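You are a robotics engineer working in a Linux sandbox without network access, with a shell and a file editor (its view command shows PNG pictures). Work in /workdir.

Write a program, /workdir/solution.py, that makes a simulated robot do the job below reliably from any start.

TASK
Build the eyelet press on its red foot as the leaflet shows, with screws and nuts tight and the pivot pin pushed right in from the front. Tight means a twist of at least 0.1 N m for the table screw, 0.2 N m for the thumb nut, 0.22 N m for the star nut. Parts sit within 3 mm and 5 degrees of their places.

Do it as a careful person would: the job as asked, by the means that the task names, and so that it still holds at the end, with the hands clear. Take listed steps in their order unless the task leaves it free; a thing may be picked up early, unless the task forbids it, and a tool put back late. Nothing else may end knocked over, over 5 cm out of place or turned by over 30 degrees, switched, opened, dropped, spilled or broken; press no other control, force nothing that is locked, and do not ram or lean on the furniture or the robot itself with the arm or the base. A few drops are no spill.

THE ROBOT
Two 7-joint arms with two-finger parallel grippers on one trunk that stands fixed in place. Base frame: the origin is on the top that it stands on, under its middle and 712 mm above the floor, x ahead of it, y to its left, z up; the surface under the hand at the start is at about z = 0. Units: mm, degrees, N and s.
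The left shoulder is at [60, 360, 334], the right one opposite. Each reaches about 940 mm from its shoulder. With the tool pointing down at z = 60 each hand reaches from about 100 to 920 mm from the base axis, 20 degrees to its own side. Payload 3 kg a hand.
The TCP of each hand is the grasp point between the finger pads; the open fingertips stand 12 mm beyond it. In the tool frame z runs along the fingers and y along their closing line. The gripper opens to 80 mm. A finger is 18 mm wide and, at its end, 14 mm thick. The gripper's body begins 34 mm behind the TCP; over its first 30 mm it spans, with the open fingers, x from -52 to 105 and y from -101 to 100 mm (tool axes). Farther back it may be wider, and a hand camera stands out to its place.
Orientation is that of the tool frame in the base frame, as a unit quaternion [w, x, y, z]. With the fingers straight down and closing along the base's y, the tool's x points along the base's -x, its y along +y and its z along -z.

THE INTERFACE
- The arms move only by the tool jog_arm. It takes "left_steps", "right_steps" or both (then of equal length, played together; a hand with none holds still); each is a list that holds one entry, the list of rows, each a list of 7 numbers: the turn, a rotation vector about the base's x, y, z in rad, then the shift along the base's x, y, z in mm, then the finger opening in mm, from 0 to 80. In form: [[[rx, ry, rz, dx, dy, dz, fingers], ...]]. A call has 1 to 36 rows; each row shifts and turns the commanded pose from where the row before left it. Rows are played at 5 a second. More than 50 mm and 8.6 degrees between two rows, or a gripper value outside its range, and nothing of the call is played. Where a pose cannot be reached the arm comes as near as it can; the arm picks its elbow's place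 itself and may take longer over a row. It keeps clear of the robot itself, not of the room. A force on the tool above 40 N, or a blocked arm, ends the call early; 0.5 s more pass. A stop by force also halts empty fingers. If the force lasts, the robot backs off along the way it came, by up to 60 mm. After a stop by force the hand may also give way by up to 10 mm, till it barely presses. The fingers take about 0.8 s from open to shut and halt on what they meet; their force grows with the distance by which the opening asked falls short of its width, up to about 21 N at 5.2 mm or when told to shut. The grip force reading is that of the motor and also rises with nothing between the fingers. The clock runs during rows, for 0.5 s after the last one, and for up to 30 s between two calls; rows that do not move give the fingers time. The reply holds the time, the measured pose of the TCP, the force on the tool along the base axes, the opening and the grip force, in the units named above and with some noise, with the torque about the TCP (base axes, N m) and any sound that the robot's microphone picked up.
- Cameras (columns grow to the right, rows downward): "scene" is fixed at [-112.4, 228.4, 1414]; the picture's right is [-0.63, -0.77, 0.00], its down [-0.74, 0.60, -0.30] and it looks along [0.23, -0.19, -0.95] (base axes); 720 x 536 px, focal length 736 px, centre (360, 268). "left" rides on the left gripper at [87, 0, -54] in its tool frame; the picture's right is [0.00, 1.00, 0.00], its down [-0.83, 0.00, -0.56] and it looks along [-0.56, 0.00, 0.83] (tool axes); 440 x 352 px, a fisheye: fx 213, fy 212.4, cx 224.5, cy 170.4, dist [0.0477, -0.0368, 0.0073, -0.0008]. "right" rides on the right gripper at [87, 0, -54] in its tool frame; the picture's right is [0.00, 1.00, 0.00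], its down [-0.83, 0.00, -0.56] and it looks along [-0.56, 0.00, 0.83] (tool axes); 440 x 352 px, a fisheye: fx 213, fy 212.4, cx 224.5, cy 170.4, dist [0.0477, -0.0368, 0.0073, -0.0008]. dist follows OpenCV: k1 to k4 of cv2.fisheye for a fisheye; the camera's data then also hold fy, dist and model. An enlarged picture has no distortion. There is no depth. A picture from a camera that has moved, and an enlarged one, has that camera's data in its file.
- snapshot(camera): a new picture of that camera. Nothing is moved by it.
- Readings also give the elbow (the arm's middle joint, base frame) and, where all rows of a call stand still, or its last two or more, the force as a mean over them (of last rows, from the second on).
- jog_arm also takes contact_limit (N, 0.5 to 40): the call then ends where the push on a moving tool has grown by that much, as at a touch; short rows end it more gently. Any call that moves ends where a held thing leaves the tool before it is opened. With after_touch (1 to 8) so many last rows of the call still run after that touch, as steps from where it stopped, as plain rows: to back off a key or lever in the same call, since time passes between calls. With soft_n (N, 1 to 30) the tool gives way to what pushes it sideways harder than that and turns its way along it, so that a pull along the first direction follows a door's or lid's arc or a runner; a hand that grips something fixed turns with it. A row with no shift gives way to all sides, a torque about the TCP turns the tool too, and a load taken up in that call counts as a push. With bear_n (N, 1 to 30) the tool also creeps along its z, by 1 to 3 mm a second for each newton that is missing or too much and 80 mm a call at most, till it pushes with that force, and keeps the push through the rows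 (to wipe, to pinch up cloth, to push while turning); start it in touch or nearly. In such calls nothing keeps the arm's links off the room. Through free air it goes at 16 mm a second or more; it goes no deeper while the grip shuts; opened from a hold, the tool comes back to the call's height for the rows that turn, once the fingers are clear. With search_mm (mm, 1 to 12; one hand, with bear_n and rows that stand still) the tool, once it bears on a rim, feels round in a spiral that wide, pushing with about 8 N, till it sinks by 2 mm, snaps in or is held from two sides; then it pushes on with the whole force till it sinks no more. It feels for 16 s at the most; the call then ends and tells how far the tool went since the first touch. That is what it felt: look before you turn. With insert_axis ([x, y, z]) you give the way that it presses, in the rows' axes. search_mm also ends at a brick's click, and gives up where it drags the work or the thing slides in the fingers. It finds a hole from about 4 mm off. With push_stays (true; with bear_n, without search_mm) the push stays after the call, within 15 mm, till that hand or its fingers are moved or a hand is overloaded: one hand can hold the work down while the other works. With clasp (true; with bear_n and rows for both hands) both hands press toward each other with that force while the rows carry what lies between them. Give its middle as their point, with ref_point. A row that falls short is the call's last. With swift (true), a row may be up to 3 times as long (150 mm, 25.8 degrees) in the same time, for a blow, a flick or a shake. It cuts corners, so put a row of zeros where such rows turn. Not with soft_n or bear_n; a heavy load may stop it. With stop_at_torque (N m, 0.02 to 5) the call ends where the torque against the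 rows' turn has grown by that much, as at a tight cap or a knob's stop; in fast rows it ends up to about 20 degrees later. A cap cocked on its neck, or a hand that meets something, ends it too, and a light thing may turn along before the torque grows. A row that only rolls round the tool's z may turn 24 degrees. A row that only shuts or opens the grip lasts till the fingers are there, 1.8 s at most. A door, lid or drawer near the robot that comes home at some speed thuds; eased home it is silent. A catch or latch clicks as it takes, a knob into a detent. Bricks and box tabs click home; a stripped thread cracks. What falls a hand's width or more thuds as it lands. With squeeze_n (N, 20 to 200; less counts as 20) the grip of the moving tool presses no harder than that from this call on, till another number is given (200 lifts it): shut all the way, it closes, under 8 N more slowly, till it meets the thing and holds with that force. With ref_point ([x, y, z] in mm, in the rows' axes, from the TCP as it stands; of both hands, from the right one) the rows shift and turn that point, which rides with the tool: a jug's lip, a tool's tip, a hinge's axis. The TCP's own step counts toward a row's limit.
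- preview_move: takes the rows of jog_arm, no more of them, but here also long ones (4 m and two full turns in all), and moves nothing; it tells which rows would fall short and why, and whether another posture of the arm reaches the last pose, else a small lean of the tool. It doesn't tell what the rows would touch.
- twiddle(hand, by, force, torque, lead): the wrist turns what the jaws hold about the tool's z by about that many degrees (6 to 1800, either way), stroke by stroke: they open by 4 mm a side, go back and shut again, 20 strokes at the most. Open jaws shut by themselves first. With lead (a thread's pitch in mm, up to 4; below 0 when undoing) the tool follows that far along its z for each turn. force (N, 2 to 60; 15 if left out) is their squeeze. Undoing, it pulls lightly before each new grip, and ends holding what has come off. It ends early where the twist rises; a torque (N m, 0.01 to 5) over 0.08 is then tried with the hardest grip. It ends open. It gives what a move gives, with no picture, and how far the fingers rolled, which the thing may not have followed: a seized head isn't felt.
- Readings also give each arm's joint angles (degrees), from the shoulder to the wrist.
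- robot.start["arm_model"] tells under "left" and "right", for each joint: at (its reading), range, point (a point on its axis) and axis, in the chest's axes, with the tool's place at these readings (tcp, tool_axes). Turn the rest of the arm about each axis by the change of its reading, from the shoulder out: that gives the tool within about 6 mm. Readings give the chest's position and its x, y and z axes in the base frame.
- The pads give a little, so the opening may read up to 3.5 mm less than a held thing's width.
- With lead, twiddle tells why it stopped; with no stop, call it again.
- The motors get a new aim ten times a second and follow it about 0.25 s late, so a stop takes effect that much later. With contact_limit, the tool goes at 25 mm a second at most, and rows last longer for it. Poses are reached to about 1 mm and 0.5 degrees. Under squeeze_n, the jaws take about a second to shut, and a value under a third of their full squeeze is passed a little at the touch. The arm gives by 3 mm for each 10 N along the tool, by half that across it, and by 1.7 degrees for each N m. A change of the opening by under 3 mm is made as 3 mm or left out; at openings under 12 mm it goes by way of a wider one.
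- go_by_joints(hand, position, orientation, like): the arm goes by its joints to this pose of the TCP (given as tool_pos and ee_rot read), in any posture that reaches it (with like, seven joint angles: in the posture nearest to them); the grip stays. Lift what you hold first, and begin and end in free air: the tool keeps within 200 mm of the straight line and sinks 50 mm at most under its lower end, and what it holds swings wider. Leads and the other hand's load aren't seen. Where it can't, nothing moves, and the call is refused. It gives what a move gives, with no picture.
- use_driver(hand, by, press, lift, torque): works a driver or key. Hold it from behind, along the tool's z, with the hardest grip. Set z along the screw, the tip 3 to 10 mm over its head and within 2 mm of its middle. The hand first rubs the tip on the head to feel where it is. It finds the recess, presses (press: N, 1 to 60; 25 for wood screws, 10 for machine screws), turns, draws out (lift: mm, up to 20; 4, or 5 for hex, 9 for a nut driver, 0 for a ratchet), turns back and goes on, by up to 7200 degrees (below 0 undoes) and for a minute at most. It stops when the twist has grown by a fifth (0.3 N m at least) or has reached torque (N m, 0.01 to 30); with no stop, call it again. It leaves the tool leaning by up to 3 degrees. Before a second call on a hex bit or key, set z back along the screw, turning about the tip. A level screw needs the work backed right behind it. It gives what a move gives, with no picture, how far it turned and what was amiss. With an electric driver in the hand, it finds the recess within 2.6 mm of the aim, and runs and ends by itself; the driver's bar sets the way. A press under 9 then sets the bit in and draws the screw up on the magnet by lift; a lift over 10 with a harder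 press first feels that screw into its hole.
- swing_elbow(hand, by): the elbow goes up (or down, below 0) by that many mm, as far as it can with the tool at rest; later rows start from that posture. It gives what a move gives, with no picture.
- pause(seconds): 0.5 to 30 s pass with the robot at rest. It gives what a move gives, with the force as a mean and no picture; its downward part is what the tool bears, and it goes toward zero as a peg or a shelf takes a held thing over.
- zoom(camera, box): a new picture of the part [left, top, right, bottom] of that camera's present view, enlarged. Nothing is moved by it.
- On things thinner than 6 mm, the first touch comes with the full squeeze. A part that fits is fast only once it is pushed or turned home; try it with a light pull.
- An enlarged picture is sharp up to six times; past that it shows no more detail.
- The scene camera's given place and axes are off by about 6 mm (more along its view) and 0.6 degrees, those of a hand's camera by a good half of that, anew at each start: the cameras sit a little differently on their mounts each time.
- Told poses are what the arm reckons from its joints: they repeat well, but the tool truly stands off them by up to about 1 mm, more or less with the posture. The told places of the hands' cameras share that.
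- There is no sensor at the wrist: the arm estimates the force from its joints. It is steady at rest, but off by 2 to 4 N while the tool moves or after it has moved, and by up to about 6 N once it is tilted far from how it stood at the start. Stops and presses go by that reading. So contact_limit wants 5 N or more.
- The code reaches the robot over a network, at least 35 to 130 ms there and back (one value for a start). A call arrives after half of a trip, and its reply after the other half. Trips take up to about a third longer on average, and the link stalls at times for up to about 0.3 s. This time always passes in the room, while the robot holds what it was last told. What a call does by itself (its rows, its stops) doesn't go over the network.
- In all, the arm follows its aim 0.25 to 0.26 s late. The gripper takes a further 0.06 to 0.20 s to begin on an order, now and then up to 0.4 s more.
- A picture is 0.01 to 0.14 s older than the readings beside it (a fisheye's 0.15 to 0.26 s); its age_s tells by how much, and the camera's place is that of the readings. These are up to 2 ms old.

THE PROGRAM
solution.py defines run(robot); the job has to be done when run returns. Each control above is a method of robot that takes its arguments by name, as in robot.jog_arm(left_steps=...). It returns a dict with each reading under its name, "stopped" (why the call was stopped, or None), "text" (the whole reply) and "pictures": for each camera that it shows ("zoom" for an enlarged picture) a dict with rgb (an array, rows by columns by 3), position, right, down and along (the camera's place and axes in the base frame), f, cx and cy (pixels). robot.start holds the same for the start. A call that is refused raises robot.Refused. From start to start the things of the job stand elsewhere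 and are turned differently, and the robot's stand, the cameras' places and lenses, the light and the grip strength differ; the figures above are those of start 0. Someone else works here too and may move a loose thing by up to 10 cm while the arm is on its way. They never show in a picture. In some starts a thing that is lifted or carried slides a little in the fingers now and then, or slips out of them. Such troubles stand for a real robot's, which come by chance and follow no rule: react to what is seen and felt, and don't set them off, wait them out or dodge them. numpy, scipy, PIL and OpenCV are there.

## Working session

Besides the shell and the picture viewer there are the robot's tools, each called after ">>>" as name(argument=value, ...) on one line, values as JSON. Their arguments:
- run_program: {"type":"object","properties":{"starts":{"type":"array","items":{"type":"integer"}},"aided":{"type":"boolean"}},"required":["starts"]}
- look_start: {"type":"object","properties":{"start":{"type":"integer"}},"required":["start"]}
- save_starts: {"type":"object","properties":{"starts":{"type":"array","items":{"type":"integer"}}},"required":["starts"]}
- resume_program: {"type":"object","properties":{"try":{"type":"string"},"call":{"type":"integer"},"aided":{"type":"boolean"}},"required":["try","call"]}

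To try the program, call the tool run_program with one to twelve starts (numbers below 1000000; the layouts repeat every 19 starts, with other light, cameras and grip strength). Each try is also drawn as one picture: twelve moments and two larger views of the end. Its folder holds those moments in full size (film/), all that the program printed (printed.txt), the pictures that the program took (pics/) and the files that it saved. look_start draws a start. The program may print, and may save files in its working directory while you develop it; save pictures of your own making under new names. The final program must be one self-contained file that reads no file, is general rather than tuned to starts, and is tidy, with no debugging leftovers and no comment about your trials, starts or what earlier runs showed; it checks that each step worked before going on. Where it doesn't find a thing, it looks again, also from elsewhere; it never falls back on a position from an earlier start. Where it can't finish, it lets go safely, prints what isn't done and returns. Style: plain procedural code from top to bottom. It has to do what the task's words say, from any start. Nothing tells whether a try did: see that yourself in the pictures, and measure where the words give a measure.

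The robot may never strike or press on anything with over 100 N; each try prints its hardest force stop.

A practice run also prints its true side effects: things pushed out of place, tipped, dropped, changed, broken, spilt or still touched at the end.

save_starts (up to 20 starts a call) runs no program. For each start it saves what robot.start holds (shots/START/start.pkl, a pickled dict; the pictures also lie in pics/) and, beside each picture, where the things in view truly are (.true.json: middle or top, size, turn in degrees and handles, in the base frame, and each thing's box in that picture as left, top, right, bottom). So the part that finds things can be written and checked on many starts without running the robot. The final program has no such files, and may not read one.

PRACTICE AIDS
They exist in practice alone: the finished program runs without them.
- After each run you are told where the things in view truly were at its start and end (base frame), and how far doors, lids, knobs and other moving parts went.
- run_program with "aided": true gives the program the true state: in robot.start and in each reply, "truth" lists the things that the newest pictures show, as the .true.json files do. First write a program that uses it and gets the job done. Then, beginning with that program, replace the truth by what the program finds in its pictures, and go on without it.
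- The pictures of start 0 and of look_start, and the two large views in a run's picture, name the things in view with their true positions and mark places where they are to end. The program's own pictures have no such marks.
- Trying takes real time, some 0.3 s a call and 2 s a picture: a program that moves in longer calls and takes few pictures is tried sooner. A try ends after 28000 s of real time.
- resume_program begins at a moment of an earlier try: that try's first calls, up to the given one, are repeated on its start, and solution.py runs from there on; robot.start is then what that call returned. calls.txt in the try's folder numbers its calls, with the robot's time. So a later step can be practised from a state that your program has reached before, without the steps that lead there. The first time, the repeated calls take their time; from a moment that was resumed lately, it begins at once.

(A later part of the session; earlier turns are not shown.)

```bash
cd /workdir && cat dev/survey.py dev/grasp.py
```

```text
LOOSE = ['tray', 'driver', 'table', 'anvil', 'guide', 'thumb', 'tube', 'arm', 'spring', 'collar', 'star', 'lever']
TRAY_PLACES = dict(screw1=frame((-73.2, 52, 8)), screw2=frame((-30, 52, 8)), ram=frame((72.1, 52, 8)), pin=frame((69.75, -56, 20)))
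CELLS = [np.array([x, y, 0.]) for x in (110, 330, 550) for y in range(-770, 700, 220)]
HIGH = 425.


def begin(robot):
    state.update(robot=robot, reading=dict(robot.start), lens={}, mount={}, whites={}, things={}, placed=[], homes={},
                 origins={}, held={}, width={}, opening=dict(left=80., right=80.), plans={}, tried=None, failed=[],
                 chance=np.random.default_rng(0))
    for camera in (*HANDS, 'scene'):
        picture = ask('snapshot', camera=camera)['pictures'][camera]
        place = inv(tool(camera) if camera in HANDS else np.eye(4)) @ camera_pose(picture)
        state['lens'][camera], state['mount'][camera], state['whites'][camera] = dict(picture, place=place), np.eye(4), []
    for hand in HANDS:
        glide(hand, raised(tool(hand), 520 - tool(hand)[2, 3]))


def visit(hand, pose, floor=100.):
    """Takes the tool to a pose in free air, if it can get there."""
    around = surroundings(state['things'], other_arm(hand), floor)
    joints = posture_for(hand, [pose], around, carried_balls(hand), read(hand, 'joint angles'))[1]
    if joints is None or clearance(hand, joints[None], around, carried_balls(hand))[0] < 15:
        return False
    travel(hand, joints, floor)
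    jog(hand, [STILL] * 2)
    return True


def park(hand, floor=100.):
    options = rests(hand)
    if np.abs(options - read(hand, 'joint angles')).max(1).min() > 12:
        travel(hand, options[0], floor)


def overview(camera):
    """Pictures of the top from where the camera is: close ones for the parts and wide ones for the tall things."""
    eye = ((tool(camera) if camera in HANDS else np.eye(4)) @ state['lens'][camera]['place'])[:3, 3]
    close = [look(camera, cell, 185) for cell in CELLS if np.linalg.norm((cell - eye)[:2]) < .8 * eye[2]]
    wide = [look(camera, (480, y, 130), 400) for y in (-150, 300)]
    return [view for view in close if view], [view for view in wide if view]


def survey(turn=0):
    """Pictures of the whole top from high above; each turn takes them from other places."""
    floor = 100. if 'fan' in state['things'] and 'leaflet' in state['things'] else HIGH
    taken = []
    for hand in HANDS:
        park(hand, floor)
    taken.append(overview('scene'))
    for hand, places in (('left', (290, 20)), ('right', (-190, -480))):
        for y in places:
            x, tilt = ((340, 20), (250, 12), (430, 28))[turn % 3]
            if visit(hand, frame((x, y + (0, -90, 90)[turn % 3], 520), 0, tilt) @ FLIP, floor):
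                taken.append(overview(hand))
        park(hand, floor)
    return sum((close for close, _ in taken), []), sum((wide for _, wide in taken), [])


def calibrate(camera, views, loose):
    """Fits the camera's mount, and within the given looseness the foot's place, to pictures of the foot."""
    foot, mount, sightings = state['things']['foot'], state['mount'][camera], []
    for view in views:
        middle = dict(view, aim=carry(foot, (50, 0, 0)))
        guesses = suggest(middle, 36, [('foot', LEVEL, yaw_of(foot) + np.array([-2, 0, 2]))], 1.5)
        if guesses:
            pose, score, _ = settle('foot', max(guesses, key=lambda guess: guess[0])[2], [view], (4, 6, .6, 3), (12, 8, 5, 3))
            if score > .3:
                sightings.append((screened(view, 'foot', pose, all_things()), inv(eye_of(view)) @ pose))
    if len(sightings) < .6 * len(views) or not sightings:
        return False
    views = [view for view, _ in sightings]
    spread = np.r_[6, 6, 8, .6, .6, .6, loose, loose, loose / 3]

    def placed(x):
        return [inv(view['told'] @ mount @ nudge(x[:6])) @ foot @ nudge([x[6], x[7], 0, 0, 0, x[8]]) for view in views]

    def misses(x):
        marks = [[0, -40, 20], [0, 40, 20], [117, 0, 20], [117, 0, 100]]
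        return np.r_[np.ravel([carry(a, marks) - carry(b, marks) for a, (_, b) in zip(placed(x), sightings)]), x / spread]
    x = least_squares(misses, np.zeros(9), loss='soft_l1').x
    x += fit(MODELS['foot'], views, lambda more: placed(x + more), spread / 2, (8, 5, 4, 3, 2, 2))
    state['mount'][camera], state['things']['foot'] = mount @ nudge(x[:6]), foot @ nudge([x[6], x[7], 0, 0, 0, x[8]])
    return True


def calibrate_hand(hand):
    park(OTHER[hand])
    views, foot = [], state['things']['foot']
    for turn, height in ((0, 170), (90, 250), (180, 170), (270, 250)):
        for more, higher in ((0, 0), (30, 0), (-30, 0), (0, 90), (45, 90), (-45, 90)):
            if visit(hand, foot @ frame((40, -10, height + higher), turn + more) @ FLIP):
                views += [look(hand, carry(foot, (x, 0, 20)), 75) for x in (0, 100)]
                break
    views = [view for view in views if view]
    if len(views) < 4 or not calibrate(hand, views, 8):
        raise Trouble(f'the {hand} camera could not be set by the foot')


def find_loose(views):
    """Finds the things whose places aren't known; for those that the views don't show, it looks from elsewhere."""
    things = state['things']
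    names = [name for name in LOOSE if name not in things]
    missing = find(names, views, 120)
    for turn in (1, 2):
        if missing:
            missing = find(missing, survey(turn)[0], 120)
    if missing:
        raise Trouble('not found: ' + ', '.join(missing))
    for name in names:
        if name not in LYING:
            on_tray = name != 'tray' and (np.abs(carry(inv(things['tray']), things[name][:3, 3])[:2]) < [99, 74]).all()
            things[name][2, 3] = 8 * on_tray
    things.update({name: things['tray'] @ place for name, place in TRAY_PLACES.items()
                   if name not in things or name not in state['origins']})


def refresh():
    """Looks over the whole top again, and searches for the things that are not where they were noted."""
    views, things = survey()[0], state['things']
    for name in LOOSE:
        if name in things and name not in state['placed']:
            _, score, sight = settle(name, things[name], best_views(things[name], views, name), (1, .1, .01, 1), slack=1.5)
            if sight > .5 and score < .3:
                del things[name]
    find_loose(views)


def take_stock():
    """Finds everything on the top and sets the cameras by the foot."""
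    close, wide, missing = [], [], ['foot', 'leaflet', 'fan']
    for turn in range(3):
        if missing:
            more_close, more_wide = survey(turn)
            close, wide = close + more_close, wide + more_wide
            missing = (find([name for name in missing if name == 'foot'], more_close, 120, slack=7)
                       + find([name for name in missing if name != 'foot'], wide, 330, step=6, slack=7))
    if missing:
        raise Trouble('not found: ' + ', '.join(missing))
    state['things']['foot'][2, 3] = 0
    for hand in HANDS:
        calibrate_hand(hand)
    if not calibrate('scene', best_views(state['things']['foot'], [view for view in close if view['camera'] == 'scene'], 'foot'), .01):
        close = [view for view in close if view['camera'] != 'scene']
    for name in ('leaflet', 'fan'):
        state['things'][name] = settle(name, state['things'][name], wide, (10, .1, .01, 3), (8, 5, 3, 2), 1.5)[0]
    find_loose(close)
ANY_WAY, FOUR_WAYS, TWO_WAYS, CROSSWAYS = range(0, 360, 15), (0, 90, 180, 270), (0, 180), (90, 270)
# The turns about z that leave a thing the same.
SAME = dict(table=TWO_WAYS, tube=FOUR_WAYS, star=range(0, 360, 60),
            **dict.fromkeys(('screw', 'anvil', 'thumb', 'spring', 'collar', 'ram'), ANY_WAY))
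# Where a thing is gripped: x, height of the fingertips, yaws, width, drawback.
GRIPS = dict(table=[(0, 1.5, (0,), 54, 0), (18, 1.5, TWO_WAYS, 54, 9)], screw=[(0, 15, (0,), 11, 0)],
             anvil=[(0, 21.5, (0,), 20, 0)], thumb=[(0, 6.5, (0,), 25.8, 0)], tube=[(0, 46, (0,), 32, 0)],
             guide=[(0, 1.5, TWO_WAYS, 48, 0), (-8, 1.5, TWO_WAYS, 48, 1), (0, 1.5, CROSSWAYS, 36, 2)],
             arm=[(50, 58, (180,), 25.4, 0), (50, 58, (0,), 25.4, 3), (100, 6, TWO_WAYS, 34, 14), (10, 6, TWO_WAYS, 34, 16)],
             spring=[(0, 10, (0,), 22.6, 0)], collar=[(0, 1.2, (0,), 32, 0)], ram=[(0, 80, (0,), 22, 0)],
             star=[(0, 6, (0,), 34, 0), (0, 6, (30,), 38, 3)], pin=[(-13, -10, (0,), 19, 0)],
             lever=[(-60, -6, (0,), 11.8, 2), (-60, -6, (180,), 11.8, 0), (-36, -6, TWO_WAYS, 11.8, 4),
                    (-100, -6, TWO_WAYS, 17.6, 12), (-2, 1, TWO_WAYS, 11.8, 12)],
             driver=[(-42, -11, TWO_WAYS, 33, 0), (-17, -11, TWO_WAYS, 27, 3), (-65, -11, TWO_WAYS, 34, 6)])
TILTS = {0: 0, 15: 4, -15: 5, 30: 8, -30: 10, 45: 14, -45: 18, 8: 20, -8: 20}
# Flat things can be slid along the top: x, height and radius of the patch that the fingertips press on.
PATCHES = dict(table=(0, 8, 18), guide=(5, 10, 7), thumb=(0, 16, 8), collar=(0, 8, 11), star=(0, 16, 12))
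UP = np.array([0, 0, 1.])


def grips_of(name):
    """Rows of drawback, the tool's pose in the thing's frame, and width; the best first."""
    rows = []
    for x, tips, yaws, width, drawback in GRIPS[kind(name)]:
        for tilt, cost in TILTS.items():
            height = tips + 12 * np.cos(np.radians(tilt)) + 10 * abs(np.sin(np.radians(tilt)))
            poses = [frame((x, 0, height), yaw, tilt) @ FLIP for yaw in (TWO_WAYS if name == 'pin' else yaws)]
            rows += [(drawback + cost, frame(yaw=90 * (name == 'pin')) @ pose, width) for pose in poses]
    return sorted(rows, key=lambda row: row[0])


def equals(name, pose):
    """Rows of a cost and a pose in which the thing is as good as in this one."""
    return [(0, pose @ frame(yaw=yaw)) for yaw in SAME.get(kind(name), (0,))]


def takeable(name, pose, width):
    """Like equals, with the poses into which the closing fingers would rock the lever."""
    rolls = (6, -6, 12, -12) if name == 'lever' and width < 15 else ()
    return equals(name, pose) + [(abs(roll), pose @ frame(roll=roll)) for roll in rolls]


def scenes_for(hand, things):
    """For each posture in which the other arm may wait: a cost, that posture, and the surroundings; the best first."""
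    around, waits = surroundings(things, np.zeros((0, 4))), rests(OTHER[hand])
    there = np.abs(waits - read(OTHER[hand], 'joint angles')).max(1) < 10
    costs = np.where(there, 0, 8 if hand in state['held'] else 2 * (there.any() | (np.arange(len(waits)) > 0)))
    arms = [robot_balls(OTHER[hand], wait, hand_balls(80), ARM_MARGIN) for wait in waits]
    return [(costs[index], waits[index], dict(around, others=np.r_[around['others'], arms[index]])) for index in np.argsort(costs)]


def tightness(poses, opening, solids, spare):
    """The cost of how near the hand comes to things, and to the columns, in these poses."""
    gap = spare + min(hand_gap(pose, opening, solids) for pose in poses)
    if gap < 2:
        return np.inf
    near = [pose for pose in poses if ball_gaps(np.r_[pose[:3, 3], 0][None], BERTHS) < 170]
    return (max(0, 11 - gap) / 3) ** 2 + 1.5 * (15 - min([15] + [hand_gap(raised(pose, 100), opening, BERTHS + [0, 0, 100, 0]) for pose in near]))


def ways_out(bend):
    """Rows of a cost, a sidestep and a direction in which the hand may leave from just above a grip; the best first."""
    slants = [-bend[:3, 2], *[unit(np.r_[side, height]) for height in (1.5, .4) for side in disc(2, sides=8)]]
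    return [(0, LEVEL, UP), *[(3, LEVEL, slant) for slant in slants], *[(10, frame((*side, 0)), UP) for side in disc(100, sides=8)]]


def way_out(bend, sidestep, direction, opening, load, solids, around):
    """The cost of a way out, and the pose at its end, from which the arm can travel."""
    poses = np.array([frame(direction * way) @ sidestep @ bend for way in range(0, 300, 20)])
    balls = carry_balls(poses, np.r_[hand_balls(opening), load])
    free = np.minimum(room_gaps(balls, dict(around, floor=100.)), ball_gaps(balls, around['others']) - 20)
    last = np.minimum(free, 24).argmax()
    if free[last] < 16 or last > 0 and room_gaps(balls[int(sidestep is LEVEL):last + 1, -len(load):], around).min() < -3:
        return np.inf, None
    return tightness([(bend + poses[0]) / 2, *poses[:last + 1]], opening, solids, 0) + last / 10, poses[last]


def reach(hand, name, places, grip, width, scenes, moves=(LEVEL,), rise=25., limit=np.inf, spare=0.):
    """The cheapest way to have the gripped thing at one of the places, moved from it by each of the moves."""
    around, best, options, opening = scenes[0][2], dict(cost=limit), [], width + PLAY
    solids = np.r_[np.c_[around['points'], np.zeros(len(around['points']))], STAND]
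    solids = solids[np.linalg.norm((solids[:, :3] - places[0][1][:3, 3])[:, :2], axis=1) < 420]
    load = load_balls(name, inv(grip))
    for cost, place in places:
        poses = [place @ move @ grip for move in moves]
        if poses[0][2, 2] < -.55 and len(inverse(hand, poses[0])):
            way = [*poses, *[raised(poses[0], height) for height in np.arange(rise, 5, -15)]]
            cost += tightness([raised(pose, spare / 2) for pose in way], opening, solids, spare)
            cost += 10 * sum(alike(poses[0], pose, 15, angle) for side, pose in state['failed'] if side == hand for angle in (25, 181))
            options.append((cost, place, poses))
    for cost, place, poses in sorted(options, key=lambda option: option[0]):
        for more, wait, around in scenes:
            if cost + more + .5 > best['cost']:
                break
            least, bend = posture_for(hand, poses, around)[0], raised(poses[0], rise)
            for detour, sidestep, direction in ways_out(bend):
                if cost + more + least + detour > best['cost']:
                    break
                squeeze, top = way_out(bend, sidestep, direction, opening, load, solids, around)
                total, corner = cost + more + detour + squeeze, sidestep @ bend
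                if total + least < best['cost']:
                    effort, joints = posture_for(hand, [*np.linspace(top, corner, 3), *poses], around)
                    if total + effort < best['cost']:
                        best = dict(cost=total + effort, hand=hand, place=place, grip=grip, width=width, bend=bend, top=top,
                                    corners=[] if sidestep is LEVEL else [corner], joints=joints, wait=wait)
    return best if 'hand' in best else None


def lift_for(name, things):
    """How far a thing has to go straight up before it is free of what it stands in."""
    if name in SEATS and SEATS[name][0] in state['placed'] + ['foot']:
        offset = (things[name] - seat_of(name))[:3, 3]
        if np.linalg.norm(offset[:2]) < 10:
            return max(25, SEATS[name][2] + 6 - offset[2])
    return dict(ram=40, tube=18).get(name, 25)


def plan_move(name, things, goals, moves=(LEVEL,), rise=25., suits=None, limit=90.):
    """The cheapest way to take the thing so that it can be set down at one of the goals, or None."""
    others = without(things, name)
    scenes, best = {hand: scenes_for(hand, others) for hand in HANDS}, None
    own = np.c_[model_of(name)['skin'] + [0, 0, 100], np.zeros(len(model_of(name)['skin']))]
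    for drawback, grip, width in grips_of(name):
        if suits and not suits(grip) or hand_gap(raised(grip, 100), width + PLAY, own) < 1.5:
            continue
        for hand in HANDS:
            taking = drawback + 2 < limit and reach(hand, name, takeable(name, things[name], width), grip, width, scenes[hand],
                                                    rise=lift_for(name, things), limit=limit - drawback)
            setting = taking and (reach(hand, name, goals, grip, width, scenes[hand], moves, rise, limit - drawback - taking['cost'])
                                  if goals else dict(cost=0, place=None))
            if setting:
                limit = drawback + taking['cost'] + setting['cost']
                best = dict(taking, total=limit, goal=setting['place'])
    return best


def roominess(outlines, things):
    """For outlines on the top, from 70 down: how much room there is round each, and how well both hands reach it."""
    def away(points):
        return cKDTree(np.asarray(points)[:, :2]).query(outlines)[0].min(1)
    points = thinned(points_of(things), 8)
    ranges = np.array([away([SHOULDER[hand]]) for hand in HANDS])
    wants = [(away(points[points[:, 2] > 70]) - 110) * .5, (away(points_of({'foot': things['foot']})) - 80) * .5,
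             (away([[0, 0]]) - 160) * .4, (ranges.min(0) - 280) * .4, (600 - ranges.max(0)) * .1]
    return np.minimum(away(points), 70) + np.minimum(wants, 0).sum(0)


def plan_slide(name, things, limit):
    """The cheapest way to draw a flat thing to where there is more room, with the shut fingertips on it; or None."""
    others = without(things, name)
    (x, height, radius), best, obstacles = PATCHES[name], None, cKDTree(points_of(others))
    outline = thinned(carry(things[name], model_of(name)['skin']), 5)
    scenes, starts = {hand: scenes_for(hand, others) for hand in HANDS}, [things[name] @ frame((x, 0, 0), yaw) for yaw in ANY_WAY]
    for length in (100, 55) if things[name][2, 3] < 4 else ():
        ways = np.linspace(0, length, 5)
        now, *then = roominess([(outline + shift)[:, :2] for shift in [0, *[length * start[:3, 0] for start in starts]]], others)
        places = [((70 - room) / 6, start) for room, start in zip(then, starts)
                  if room > now - 30 and obstacles.query([outline + way * start[:3, 0] for way in ways[1:]])[0].min() > 6]
        for hand, tilt in product(HANDS, (40, 55, 20)) if places else ():
            press = frame((radius, 0, height), tilt=tilt) @ FLIP @ frame((9, 0, -12))
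            plan = reach(hand, name, places, press, -PLAY, scenes[hand], [frame((way, 0, 0)) for way in ways], limit=limit)
            if plan:
                best, limit = dict(plan, length=length), plan['cost']
    return best


def free_places(name, things):
    """Rows of a cost and a pose on the top with room round it."""
    others, resting, rows = without(things, name), UPRIGHT[name][0][0], []
    outline = thinned(carry(resting, model_of(name)['skin']) * [1, 1, 0], 15)
    spots = np.array([[x, y] for x in range(140, 520, 20) for y in range(-420, 421, 20)], float)
    for yaw in range(0, 360, 45):
        room = roominess(spots[:, None] + carry(frame(yaw=yaw), outline)[:, :2], others)
        for _ in range(4):
            best = spots[room.argmax()]
            rows.append(((70 - room.max()) / 6, frame((*best, 0), yaw) @ resting))
            room[np.linalg.norm(spots - best, axis=1) < 90] = -np.inf
    return rows
```

```bash
cd /workdir && cat dev/handle.py dev/drive.py
```

```text
def pictures(camera, point, *radii):
    return [view for view in (look(camera, point, radius) for radius in radii) if view]


def regard(camera, name, pose):
    """A close picture of a thing, in a list that is empty if the camera doesn't have it in view."""
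    ball = ball_round(carry(pose, model_of(name)['skin']))
    return pictures(camera, ball[:3], max(50, ball[3] + 15))


def close_views(name, pose):
    """Pictures of a place from two sides, taken by a free hand from as near as it gets."""
    views = []
    for hand in sorted(HANDS, key=lambda hand: np.linalg.norm(SHOULDER[hand] - pose[:3, 3])):
        for height, yaw in product((130, 220), (0, 120, 240)):
            if len(views) < 2 and hand not in state['held']:
                park(OTHER[hand])
                if visit(hand, frame(pose[:3, 3] + height * UP, yaw) @ FLIP):
                    views += regard(hand, name, pose)
    return views


def confirm(name, views, spread=(3, .2, .01, 2)):
    """Sets a thing's pose by the views if they bear it out. Gives None if it isn't in sight."""
    if not views:
        return None
    pose, score, sight = settle(name, state['things'][name], views, spread)
    if score > .25 and sight > .1:
        state['things'][name] = pose
        return True
    return False if sight > .3 else None


def seen_shift(hand, base, point):
    """How the hand's camera sees a standing thing shifted from its noted pose, near a point on it."""
    pose = state['things'][base]
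    return settle(base, pose, pictures(hand, point, 50) + regard(hand, base, pose), (1, .1, .01, .3))[0] @ inv(pose)


def go_to_top(plan):
    hand, other = plan['hand'], OTHER[plan['hand']]
    state['tried'] = hand, plan['place'] @ plan['grip']
    if np.abs(plan['wait'] - read(other, 'joint angles')).max() > 10:
        try:
            travel(other, plan['wait'])
        except Trouble:
            park(hand)
            travel(other, plan['wait'])
    travel(hand, plan['joints'])
    state['plans'][hand] = plan
    careful(hand, plan['top'], 2)


def careful(hand, target, rest=0, limit=10):
    """Moves the tool along a straight line on which it should meet nothing."""
    stopped = glide(hand, target, 5, rest, contact_limit=limit)
    if stopped:
        raise Blocked(f'the {hand} hand was stopped: {stopped}')
    if not alike(tool(hand), target, 4, 3):
        raise Blocked(f'the {hand} hand fell short')


def go_in(plan, bend):
    for pose in [*plan['corners'], bend]:
        careful(plan['hand'], pose, 2)


def go_out(plan):
    for pose in [*plan['corners'], plan['top']]:
        careful(plan['hand'], pose, 2, 15)


def advance(hand, way, distance, limit=7):
    """Moves the tool along a direction till it touches, by that distance at the most."""
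    count = int(np.ceil(max(distance, 1) / 2))
    return jog(hand, [[0, 0, 0, *way * distance / count]] * count + [STILL], contact_limit=limit)


def holder(name):
    return next((hand for hand, (held, _) in state['held'].items() if held == name), None)


def fit_hold(hand, views, spread):
    """How the thing sits in the fingers, as the views show it, and the score. The spread's z is the way down."""
    name, hold = state['held'][hand]
    pose = tool(hand)
    plumb = pose @ frame(tilt=np.degrees(np.arctan2(-pose[2, 0], -pose[2, 2])))
    seen, score, _ = settle(name, pose @ hold, views, spread, about=plumb)
    return inv(pose) @ seen, score


def see_hold(hand, views, spread=(1, .4, .1, .3, .5, .5)):
    state['held'][hand] = state['held'][hand][0], fit_hold(hand, views, spread)[0]


def slipped_out(hand):
    return hand in state['held'] and abs(read(hand, 'width') - state['width'][hand]) > 5


def check_hold(hand, more=()):
    """Makes sure that the thing is still held, and sees whether it has slid."""
    name, hold = state['held'][hand]
    if slipped_out(hand):
        raise Trouble(f'the {name} has left the fingers')
    views = regard(hand, name, tool(hand) @ hold) + list(more)
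    slid, score = fit_hold(hand, views, (.7, .3, 6, .3, 2.5, .3))
    if not alike(slid, hold, 1.2, 2) and score > fit_hold(hand, views, (.5, .3, .2, .3, .5, .3))[1] + .06:
        log('SLID', name, pp(slid @ inv(hold)))
        state['held'][hand] = name, slid
    return views


def come_over(name, plan):
    """Takes the hand to just above the thing, looking at it on the way; gives how far it is from where it was noted."""
    hand, before = plan['hand'], state['things'][name]
    go_to_top(plan)
    views = regard(hand, name, before)
    there = confirm(name, views) is not False
    if there:
        go_in(plan, state['things'][name] @ inv(before) @ plan['bend'])
        close = regard(hand, name, state['things'][name])
        there = confirm(name, close)
    if not there:
        del state['things'][name]
        raise Trouble(f'the {name} is not where it was')
    if name in LYING:
        confirm(name, views + close, (1.5, 2, 1, 1))
    shift = state['things'][name] @ inv(before)
    line_up(hand, shift @ plan['bend'], .6)
    return shift


def take(name, plan):
    """Picks the thing up and lifts it to where the arm can travel."""
    hand = plan['hand']
    set_fingers(hand, plan['width'] + PLAY)
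    shift = come_over(name, plan)
    target = shift @ plan['place'] @ plan['grip']
    advance(hand, -UP, tool(hand)[2, 3] - target[2, 3])
    if not alike(tool(hand), target, 2.5, 2):
        raise Trouble(f'the fingers met something at the {name}')
    set_fingers(hand, 0)
    if abs(read(hand, 'width') + 1 - plan['width']) > 3.5:
        set_fingers(hand, plan['width'] + PLAY)
        raise Trouble(f'the fingers missed the {name}')
    off = inv(tool(hand)) @ target
    state['held'][hand] = name, frame(off[:3, 3] * [1, 0, 1], tilt=np.degrees(off[0, 2])) @ inv(plan['grip'])
    state['width'][hand] = float(read(hand, 'width'))
    state['origins'][name] = state['things'].pop(name)
    state['homes'].setdefault(name, state['origins'][name])
    see_hold(hand, regard(hand, name, state['origins'][name]))
    careful(hand, shift @ plan['bend'], limit=25)
    go_out(plan)


def bring(hand, goals, moves=(LEVEL,), rise=25.):
    """Carries the held thing to the given height over one of the goals; gives the plan."""
    name, hold = state['held'][hand]
    plan = reach(hand, name, goals, inv(hold), state['width'][hand], scenes_for(hand, state['things']), moves, rise, spare=2)
    if not plan:
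        raise Trouble(f'no way to set the {name} down as it is held')
    go_to_top(plan)
    check_hold(hand)
    go_in(plan, plan['bend'] @ hold @ inv(state['held'][hand][1]))
    return plan


def let_go(hand):
    name, hold = state['held'].pop(hand)
    state['things'][name] = tool(hand) @ hold
    set_fingers(hand, min(80., state['width'][hand] + 1 + PLAY))


def withdraw(plan, name):
    """Takes the open hand away and gives its pictures of the thing from the way."""
    hand = plan['hand']
    careful(hand, raised(tool(hand), plan['bend'][2, 3] - tool(hand)[2, 3]), 2, 15)
    views = regard(hand, name, state['things'][name])
    go_out(plan)
    return views + regard(hand, name, state['things'][name])


def set_down(hand, goals):
    """Stands the held thing on the top, at one of the goals."""
    plan, name = bring(hand, goals), state['held'][hand][0]
    advance(hand, -UP, (tool(hand) @ state['held'][hand][1] - plan['place'])[2, 3] + 3, 6)
    let_go(hand)
    state['things'][name][2, 3] = plan['place'][2, 3]
    if confirm(name, withdraw(plan, name)) is False:
        raise Trouble(f'the {name} did not stay where it was put')


def slide(name, plan):
    """Draws a flat thing along the top, with the shut fingertips pressing on it."""
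    hand, way = plan['hand'], plan['place'][:3, 0]
    set_fingers(hand, 0)
    target = come_over(name, plan) @ plan['place'] @ plan['grip']
    advance(hand, -UP, (tool(hand) - target)[2, 3] + 1, 6)
    if not alike(tool(hand), target, 3.5, 2):
        raise Blocked(f'the fingertips did not get onto the {name}')
    start, pressing = tool(hand), dict(bear_n=8, insert_axis=[0, 0, -1])
    jog(hand, [STILL] * 4, **pressing)
    jog(hand, [[0, 0, 0, *way * plan['length'] / 25]] * 25, **pressing)
    state['things'][name] = frame((tool(hand) - start)[:3, 3] * [1, 1, 0]) @ state['things'][name]
    careful(hand, raised(tool(hand), 30), 2, 20)
    there = confirm(name, regard(hand, name, state['things'][name]), (8, .2, .01, 15))
    careful(hand, plan['bend'], limit=15)
    go_out(plan)
    if not there:
        del state['things'][name]
        raise Trouble(f'the {name} did not slide along')


def plan_aside(name, things, limit, serves=bool):
    """A way to lift the thing to a free place that serves or, if that is much easier, to slide it; or None."""
    goals, lifting = free_places(name, things) if name in UPRIGHT else [], None
    for _ in range(5):
        plan = goals and plan_move(name, things, goals, limit=limit)
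        if not plan or serves({**things, name: plan['goal']}):
            lifting = plan
            break
        goals = [row for row in goals if not any(alike(row[1], pose, 1, 1) for _, pose in equals(name, plan['goal']))]
    return name in PATCHES and plan_slide(name, things, plan['total'] - 15 if plan else limit) or lifting


def set_aside(name, limit, serves=bool):
    """Gets the thing to where there is more room, if that can be done within the limit of cost."""
    plan = plan_aside(name, state['things'], limit, serves)
    if plan and 'length' in plan:
        slide(name, plan)
    elif plan:
        take(name, plan)
        set_down(plan['hand'], [(0, plan['goal']), *[(cost + 30, place) for cost, place in free_places(name, state['things'])]])
    return bool(plan)


def make_room(name, goals, limit, serves):
    """Sets aside a part that keeps the hands from this thing or from its goal, if there is one."""
    things = state['things']
    own = cKDTree(np.concatenate([points_of({name: pose}) for _, pose in [(0, things[name]), *goals[:1]]]))
    near = {other: own.query(points_of({other: pose}))[0].min() for other, pose in without(things, name, *state['placed']).items()
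            if other in SEATS and other in UPRIGHT}
    for count in (1, 2):
        for first, *more in combinations(sorted((other for other in near if near[other] < 120), key=near.get)[:4], count):
            def freed(layout):
                return serves(without(layout, *more)) or plan_aside(name, without(layout, *more), limit, serves)
            if freed(without(things, first)) and set_aside(first, limit, freed):
                return True
    return False


def fetch(name, goals, moves=(LEVEL,), rise=25., suits=None):
    """Takes the thing so that it can be set down at one of the goals; gives the hand. Easy ways come first."""
    for limit in (36, 55, 90):
        def plan_for(things):
            return plan_move(name, things, goals, moves, rise, suits, limit)
        for _ in range(4):
            plan = plan_for(state['things'])
            if plan:
                take(name, plan)
                return plan['hand']
            if not (set_aside(name, limit, plan_for) or limit > 36 and make_room(name, goals, limit, plan_for)):
                break
    raise Trouble(f'no way to take the {name}')
REAR, TIP_DOWN = frame((-80, 0, 0), tilt=90), frame((0, 0, 101), tilt=90)
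BACKED_OFF = frame((0, 0, -90))


def leaves_rear_free(grip):
    return hand_gap(raised(REAR, 300), 50, carry_balls(raised(grip, 300)[None], hand_balls(40))[0]) > 3


def meeting(grips, side):
    """A pose in the air, pointing to that side, at which both hands can grip the driver; and the postures before it."""
    around, options = surroundings(state['things'], np.zeros((0, 4)), 100.), []
    for x, z, yaw, tilt in product((400, 330, 260), (330, 420), (90, 65, 115), (45, 25, 60)):
        pose = frame((x, 0, z), yaw if side == 'left' else -yaw, tilt)
        ways = {hand: posture_for(hand, [pose @ grip @ BACKED_OFF, pose @ grip], around, hand_balls(80)) for hand, grip in grips.items()}
        balls = np.concatenate([load_balls('driver', pose), *carry_balls(pose @ np.array(list(grips.values())), hand_balls(60))])
        if min(room_gaps(balls, around), ball_gaps(balls, STAND)) > 35:
            options.append((sum(cost for cost, _ in ways.values()), pose, ways))
    cost, pose, ways = min(options, key=lambda option: option[0], default=(np.inf, None, None))
    if cost == np.inf:
        raise Trouble('no room to pass the driver from hand to hand')
    return pose, {hand: joints for hand, (_, joints) in ways.items()}


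def hand_over(giver, grip, width):
    """Passes the driver to the other hand, which takes it with the given grip."""
    taker = OTHER[giver]
    own = inv(state['held'][giver][1])
    pose, postures = meeting({giver: own, taker: grip}, giver if grip is REAR else taker)
    set_fingers(taker, width + 18)
    for hand in (giver, taker):
        travel(hand, postures[hand])
    careful(giver, pose @ own, 2)
    see_hold(giver, check_hold(giver, regard(taker, 'driver', pose)), (1.5, .5, 1.5, 1, 2, 1))
    target = tool(giver) @ state['held'][giver][1] @ grip
    careful(taker, target @ frame((0, 0, -40)))
    line_up(taker, target @ frame((0, 0, -40)), .6)
    if not glide(taker, target, 5, contact_limit=10):
        set_fingers(taker, 0)
    if abs(read(taker, 'width') + 1 - width) > 6:
        set_fingers(taker, width + 18)
        careful(taker, target @ BACKED_OFF)
        raise Trouble('the second hand missed the driver')
    state['held'][taker], state['width'][taker] = ('driver', inv(grip)), float(read(taker, 'width'))
    del state['held'][giver]
    set_fingers(giver, state['width'][giver] + 22)
    careful(giver, tool(giver) @ BACKED_OFF, 2)
    see_hold(taker, check_hold(taker, regard(giver, 'driver', pose)), (1, .5, 1, 1, 1, 1))
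    park(giver)


def from_behind(hand):
    return state['held'][hand][1][2, 0] > .9


def get_driver():
    """Gives the hand that holds the driver from behind."""
    hand = holder('driver') or fetch('driver', [], suits=leaves_rear_free)
    if not from_behind(hand):
        mark('held driver')
        state['first grip'] = inv(state['held'][hand][1]), state['width'][hand]
        hand_over(hand, REAR, 33)
        mark('passed driver')
    return holder('driver')


def shaft_end(views):
    """The pixel at which the driver ends, from the edges that stay put in pictures with different backgrounds."""
    slopes = [sum(dot(slope, slope) for slope in (cv2.Sobel(view['tone'], cv2.CV_32F, *order) for order in ((1, 0), (0, 1))))
              / (4 * view['grain']) ** 2 for view in views]
    lasting = np.sqrt(np.sort(slopes, axis=0)[1])
    for least in (7, 10, 14, 5):
        mask = cv2.morphologyEx(np.uint8(lasting > least), cv2.MORPH_CLOSE, np.ones((1, 25)))
        count, labels, stats, _ = cv2.connectedComponentsWithStats(cv2.morphologyEx(mask, cv2.MORPH_OPEN, np.ones((41, 15))))
        if count > 1:
            rows, columns = np.nonzero(labels == 1 + stats[1:, cv2.CC_STAT_AREA].argmax())
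            end = columns[rows < rows.min() + 20]
            if 4.5 < len(end) / 20 * 245 / views[0]['f'] < 8.3:
                return np.array([np.median(end) + .5, rows.min() + 2])
    raise Trouble('the tip of the driver is not to be seen')


def see_tip(hand):
    """Sees how the driver, held from behind, leans in the fingers."""
    start, views, length = tool(hand), [], np.linalg.norm(carry(state['held'][hand][1], (101, 0, 0)))
    for shift in disc(30, sides=5):
        glide(hand, start @ frame((*shift, 0)), contact_limit=10)
        views += pictures(hand, carry(tool(hand), (0, 0, 181)), 55)
    eye = state['lens'][hand]['place'] @ state['mount'][hand]
    ray = unit(eye[:3, :3] @ np.r_[(shaft_end(views) - views[0]['centre']) / views[0]['f'], 1])
    ahead = -ray @ eye[:3, 3]
    tip = eye[:3, 3] + ray * (ahead + np.sqrt(length ** 2 + ahead ** 2 - eye[:3, 3] @ eye[:3, 3]))
    log('TIP', views[-1]['n'], tip)
    state['held'][hand] = 'driver', nudge([0, 0, 0, *np.degrees(np.cross(UP, tip / length))]) @ frame((0, 0, length - 101), tilt=-90)


def touch_with_tip(hand, place, within):
    """Lowers the upright driver onto a place; gives how far above it the tip seems to have stopped."""
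    target = seen_shift(hand, 'foot', place[:3, 3]) @ place @ TIP_DOWN @ inv(state['held'][hand][1])
    careful(hand, raised(target, 22))
    careful(hand, raised(target, within))
    line_up(hand, raised(target, within), .4)
    advance(hand, -UP, 2 * within + 2, 6)
    return (tool(hand) - target)[2, 3]


def drive(name):
    """Tightens a screw that has been run down: the bit turns on the head till it drops in and the twist has grown."""
    hand, foot = get_driver(), state['things']['foot']
    head = foot @ frame((SEATS[name][1][0, 3], 0, 32))
    plan = bring(hand, [(0, head @ frame(yaw=yaw) @ TIP_DOWN) for yaw in ANY_WAY], [frame(roll=roll) for roll in range(0, 201, 50)], 40)
    head = plan['place'] @ inv(TIP_DOWN)
    see_tip(hand)
    longer = touch_with_tip(hand, frame(carry(foot, (0, 16, 28)) - head[:3, 3]) @ head, 10)
    log('longer', longer)
    state['held'][hand] = 'driver', state['held'][hand][1] @ frame((longer, 0, 0))
    careful(hand, raised(tool(hand), 44), limit=20)
    careful(hand, raised(head, 40) @ TIP_DOWN @ inv(state['held'][hand][1]))
    see_tip(hand)
    above = touch_with_tip(hand, head, 3.5)
    twists = [read(hand, 'ft_torque')[2]]
    jog(hand, [STILL] * 5, bear_n=10)
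    idle, twists, z = (twists[0] + read(hand, 'ft_torque')[2]) / 2, [0, 0], tool(hand)[2, 3] - above
    while len(twists) < 22 and np.mean(twists[-2:]) < .45:
        jog(hand, [[0, 0, -np.radians(5), 0, 0, 0]] * 2 + [STILL] * 2, bear_n=10)
        twists.append(read(hand, 'ft_torque')[2] - idle)
        log('   turn %.1f %.2f' % (tool(hand)[2, 3] - z, twists[-1]), read(hand, 'width'))
    jog(hand, [[0, 0, np.radians(2.5), 0, 0, 2]] * 6)
    careful(hand, raised(tool(hand), 30), limit=20)
    careful(hand, raised(tool(hand), (plan['top'] - tool(hand))[2, 3]), 2)
    if np.mean(twists[-2:]) < .45:
        raise Trouble(f'{name} did not get tight')


def put_down(hand, goals):
    """Like set_down; a driver that is held from behind first goes back to the hand that took it."""
    if state['held'][hand][0] == 'driver' and from_behind(hand):
        hand_over(hand, *state['first grip'])
        hand = OTHER[hand]
    set_down(hand, goals)


def put_back(name):
    """Lays the driver where it was taken from, or beside that place."""
    others = cKDTree(points_of(without(state['things'], name)))
    places = [(np.hypot(*shift) / 3, frame((*shift, 0)) @ state['homes'][name]) for shift in [(0, 0), *disc(60, sides=8)]]
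    goals = [(cost, place) for cost, place in places if not cost or others.query(points_of({name: place}))[0].min() > 3]
    if name in state['things'] and alike(state['things'][name], state['homes'][name], 30, 15):
        return
    put_down(holder(name) or fetch(name, goals), goals)
```

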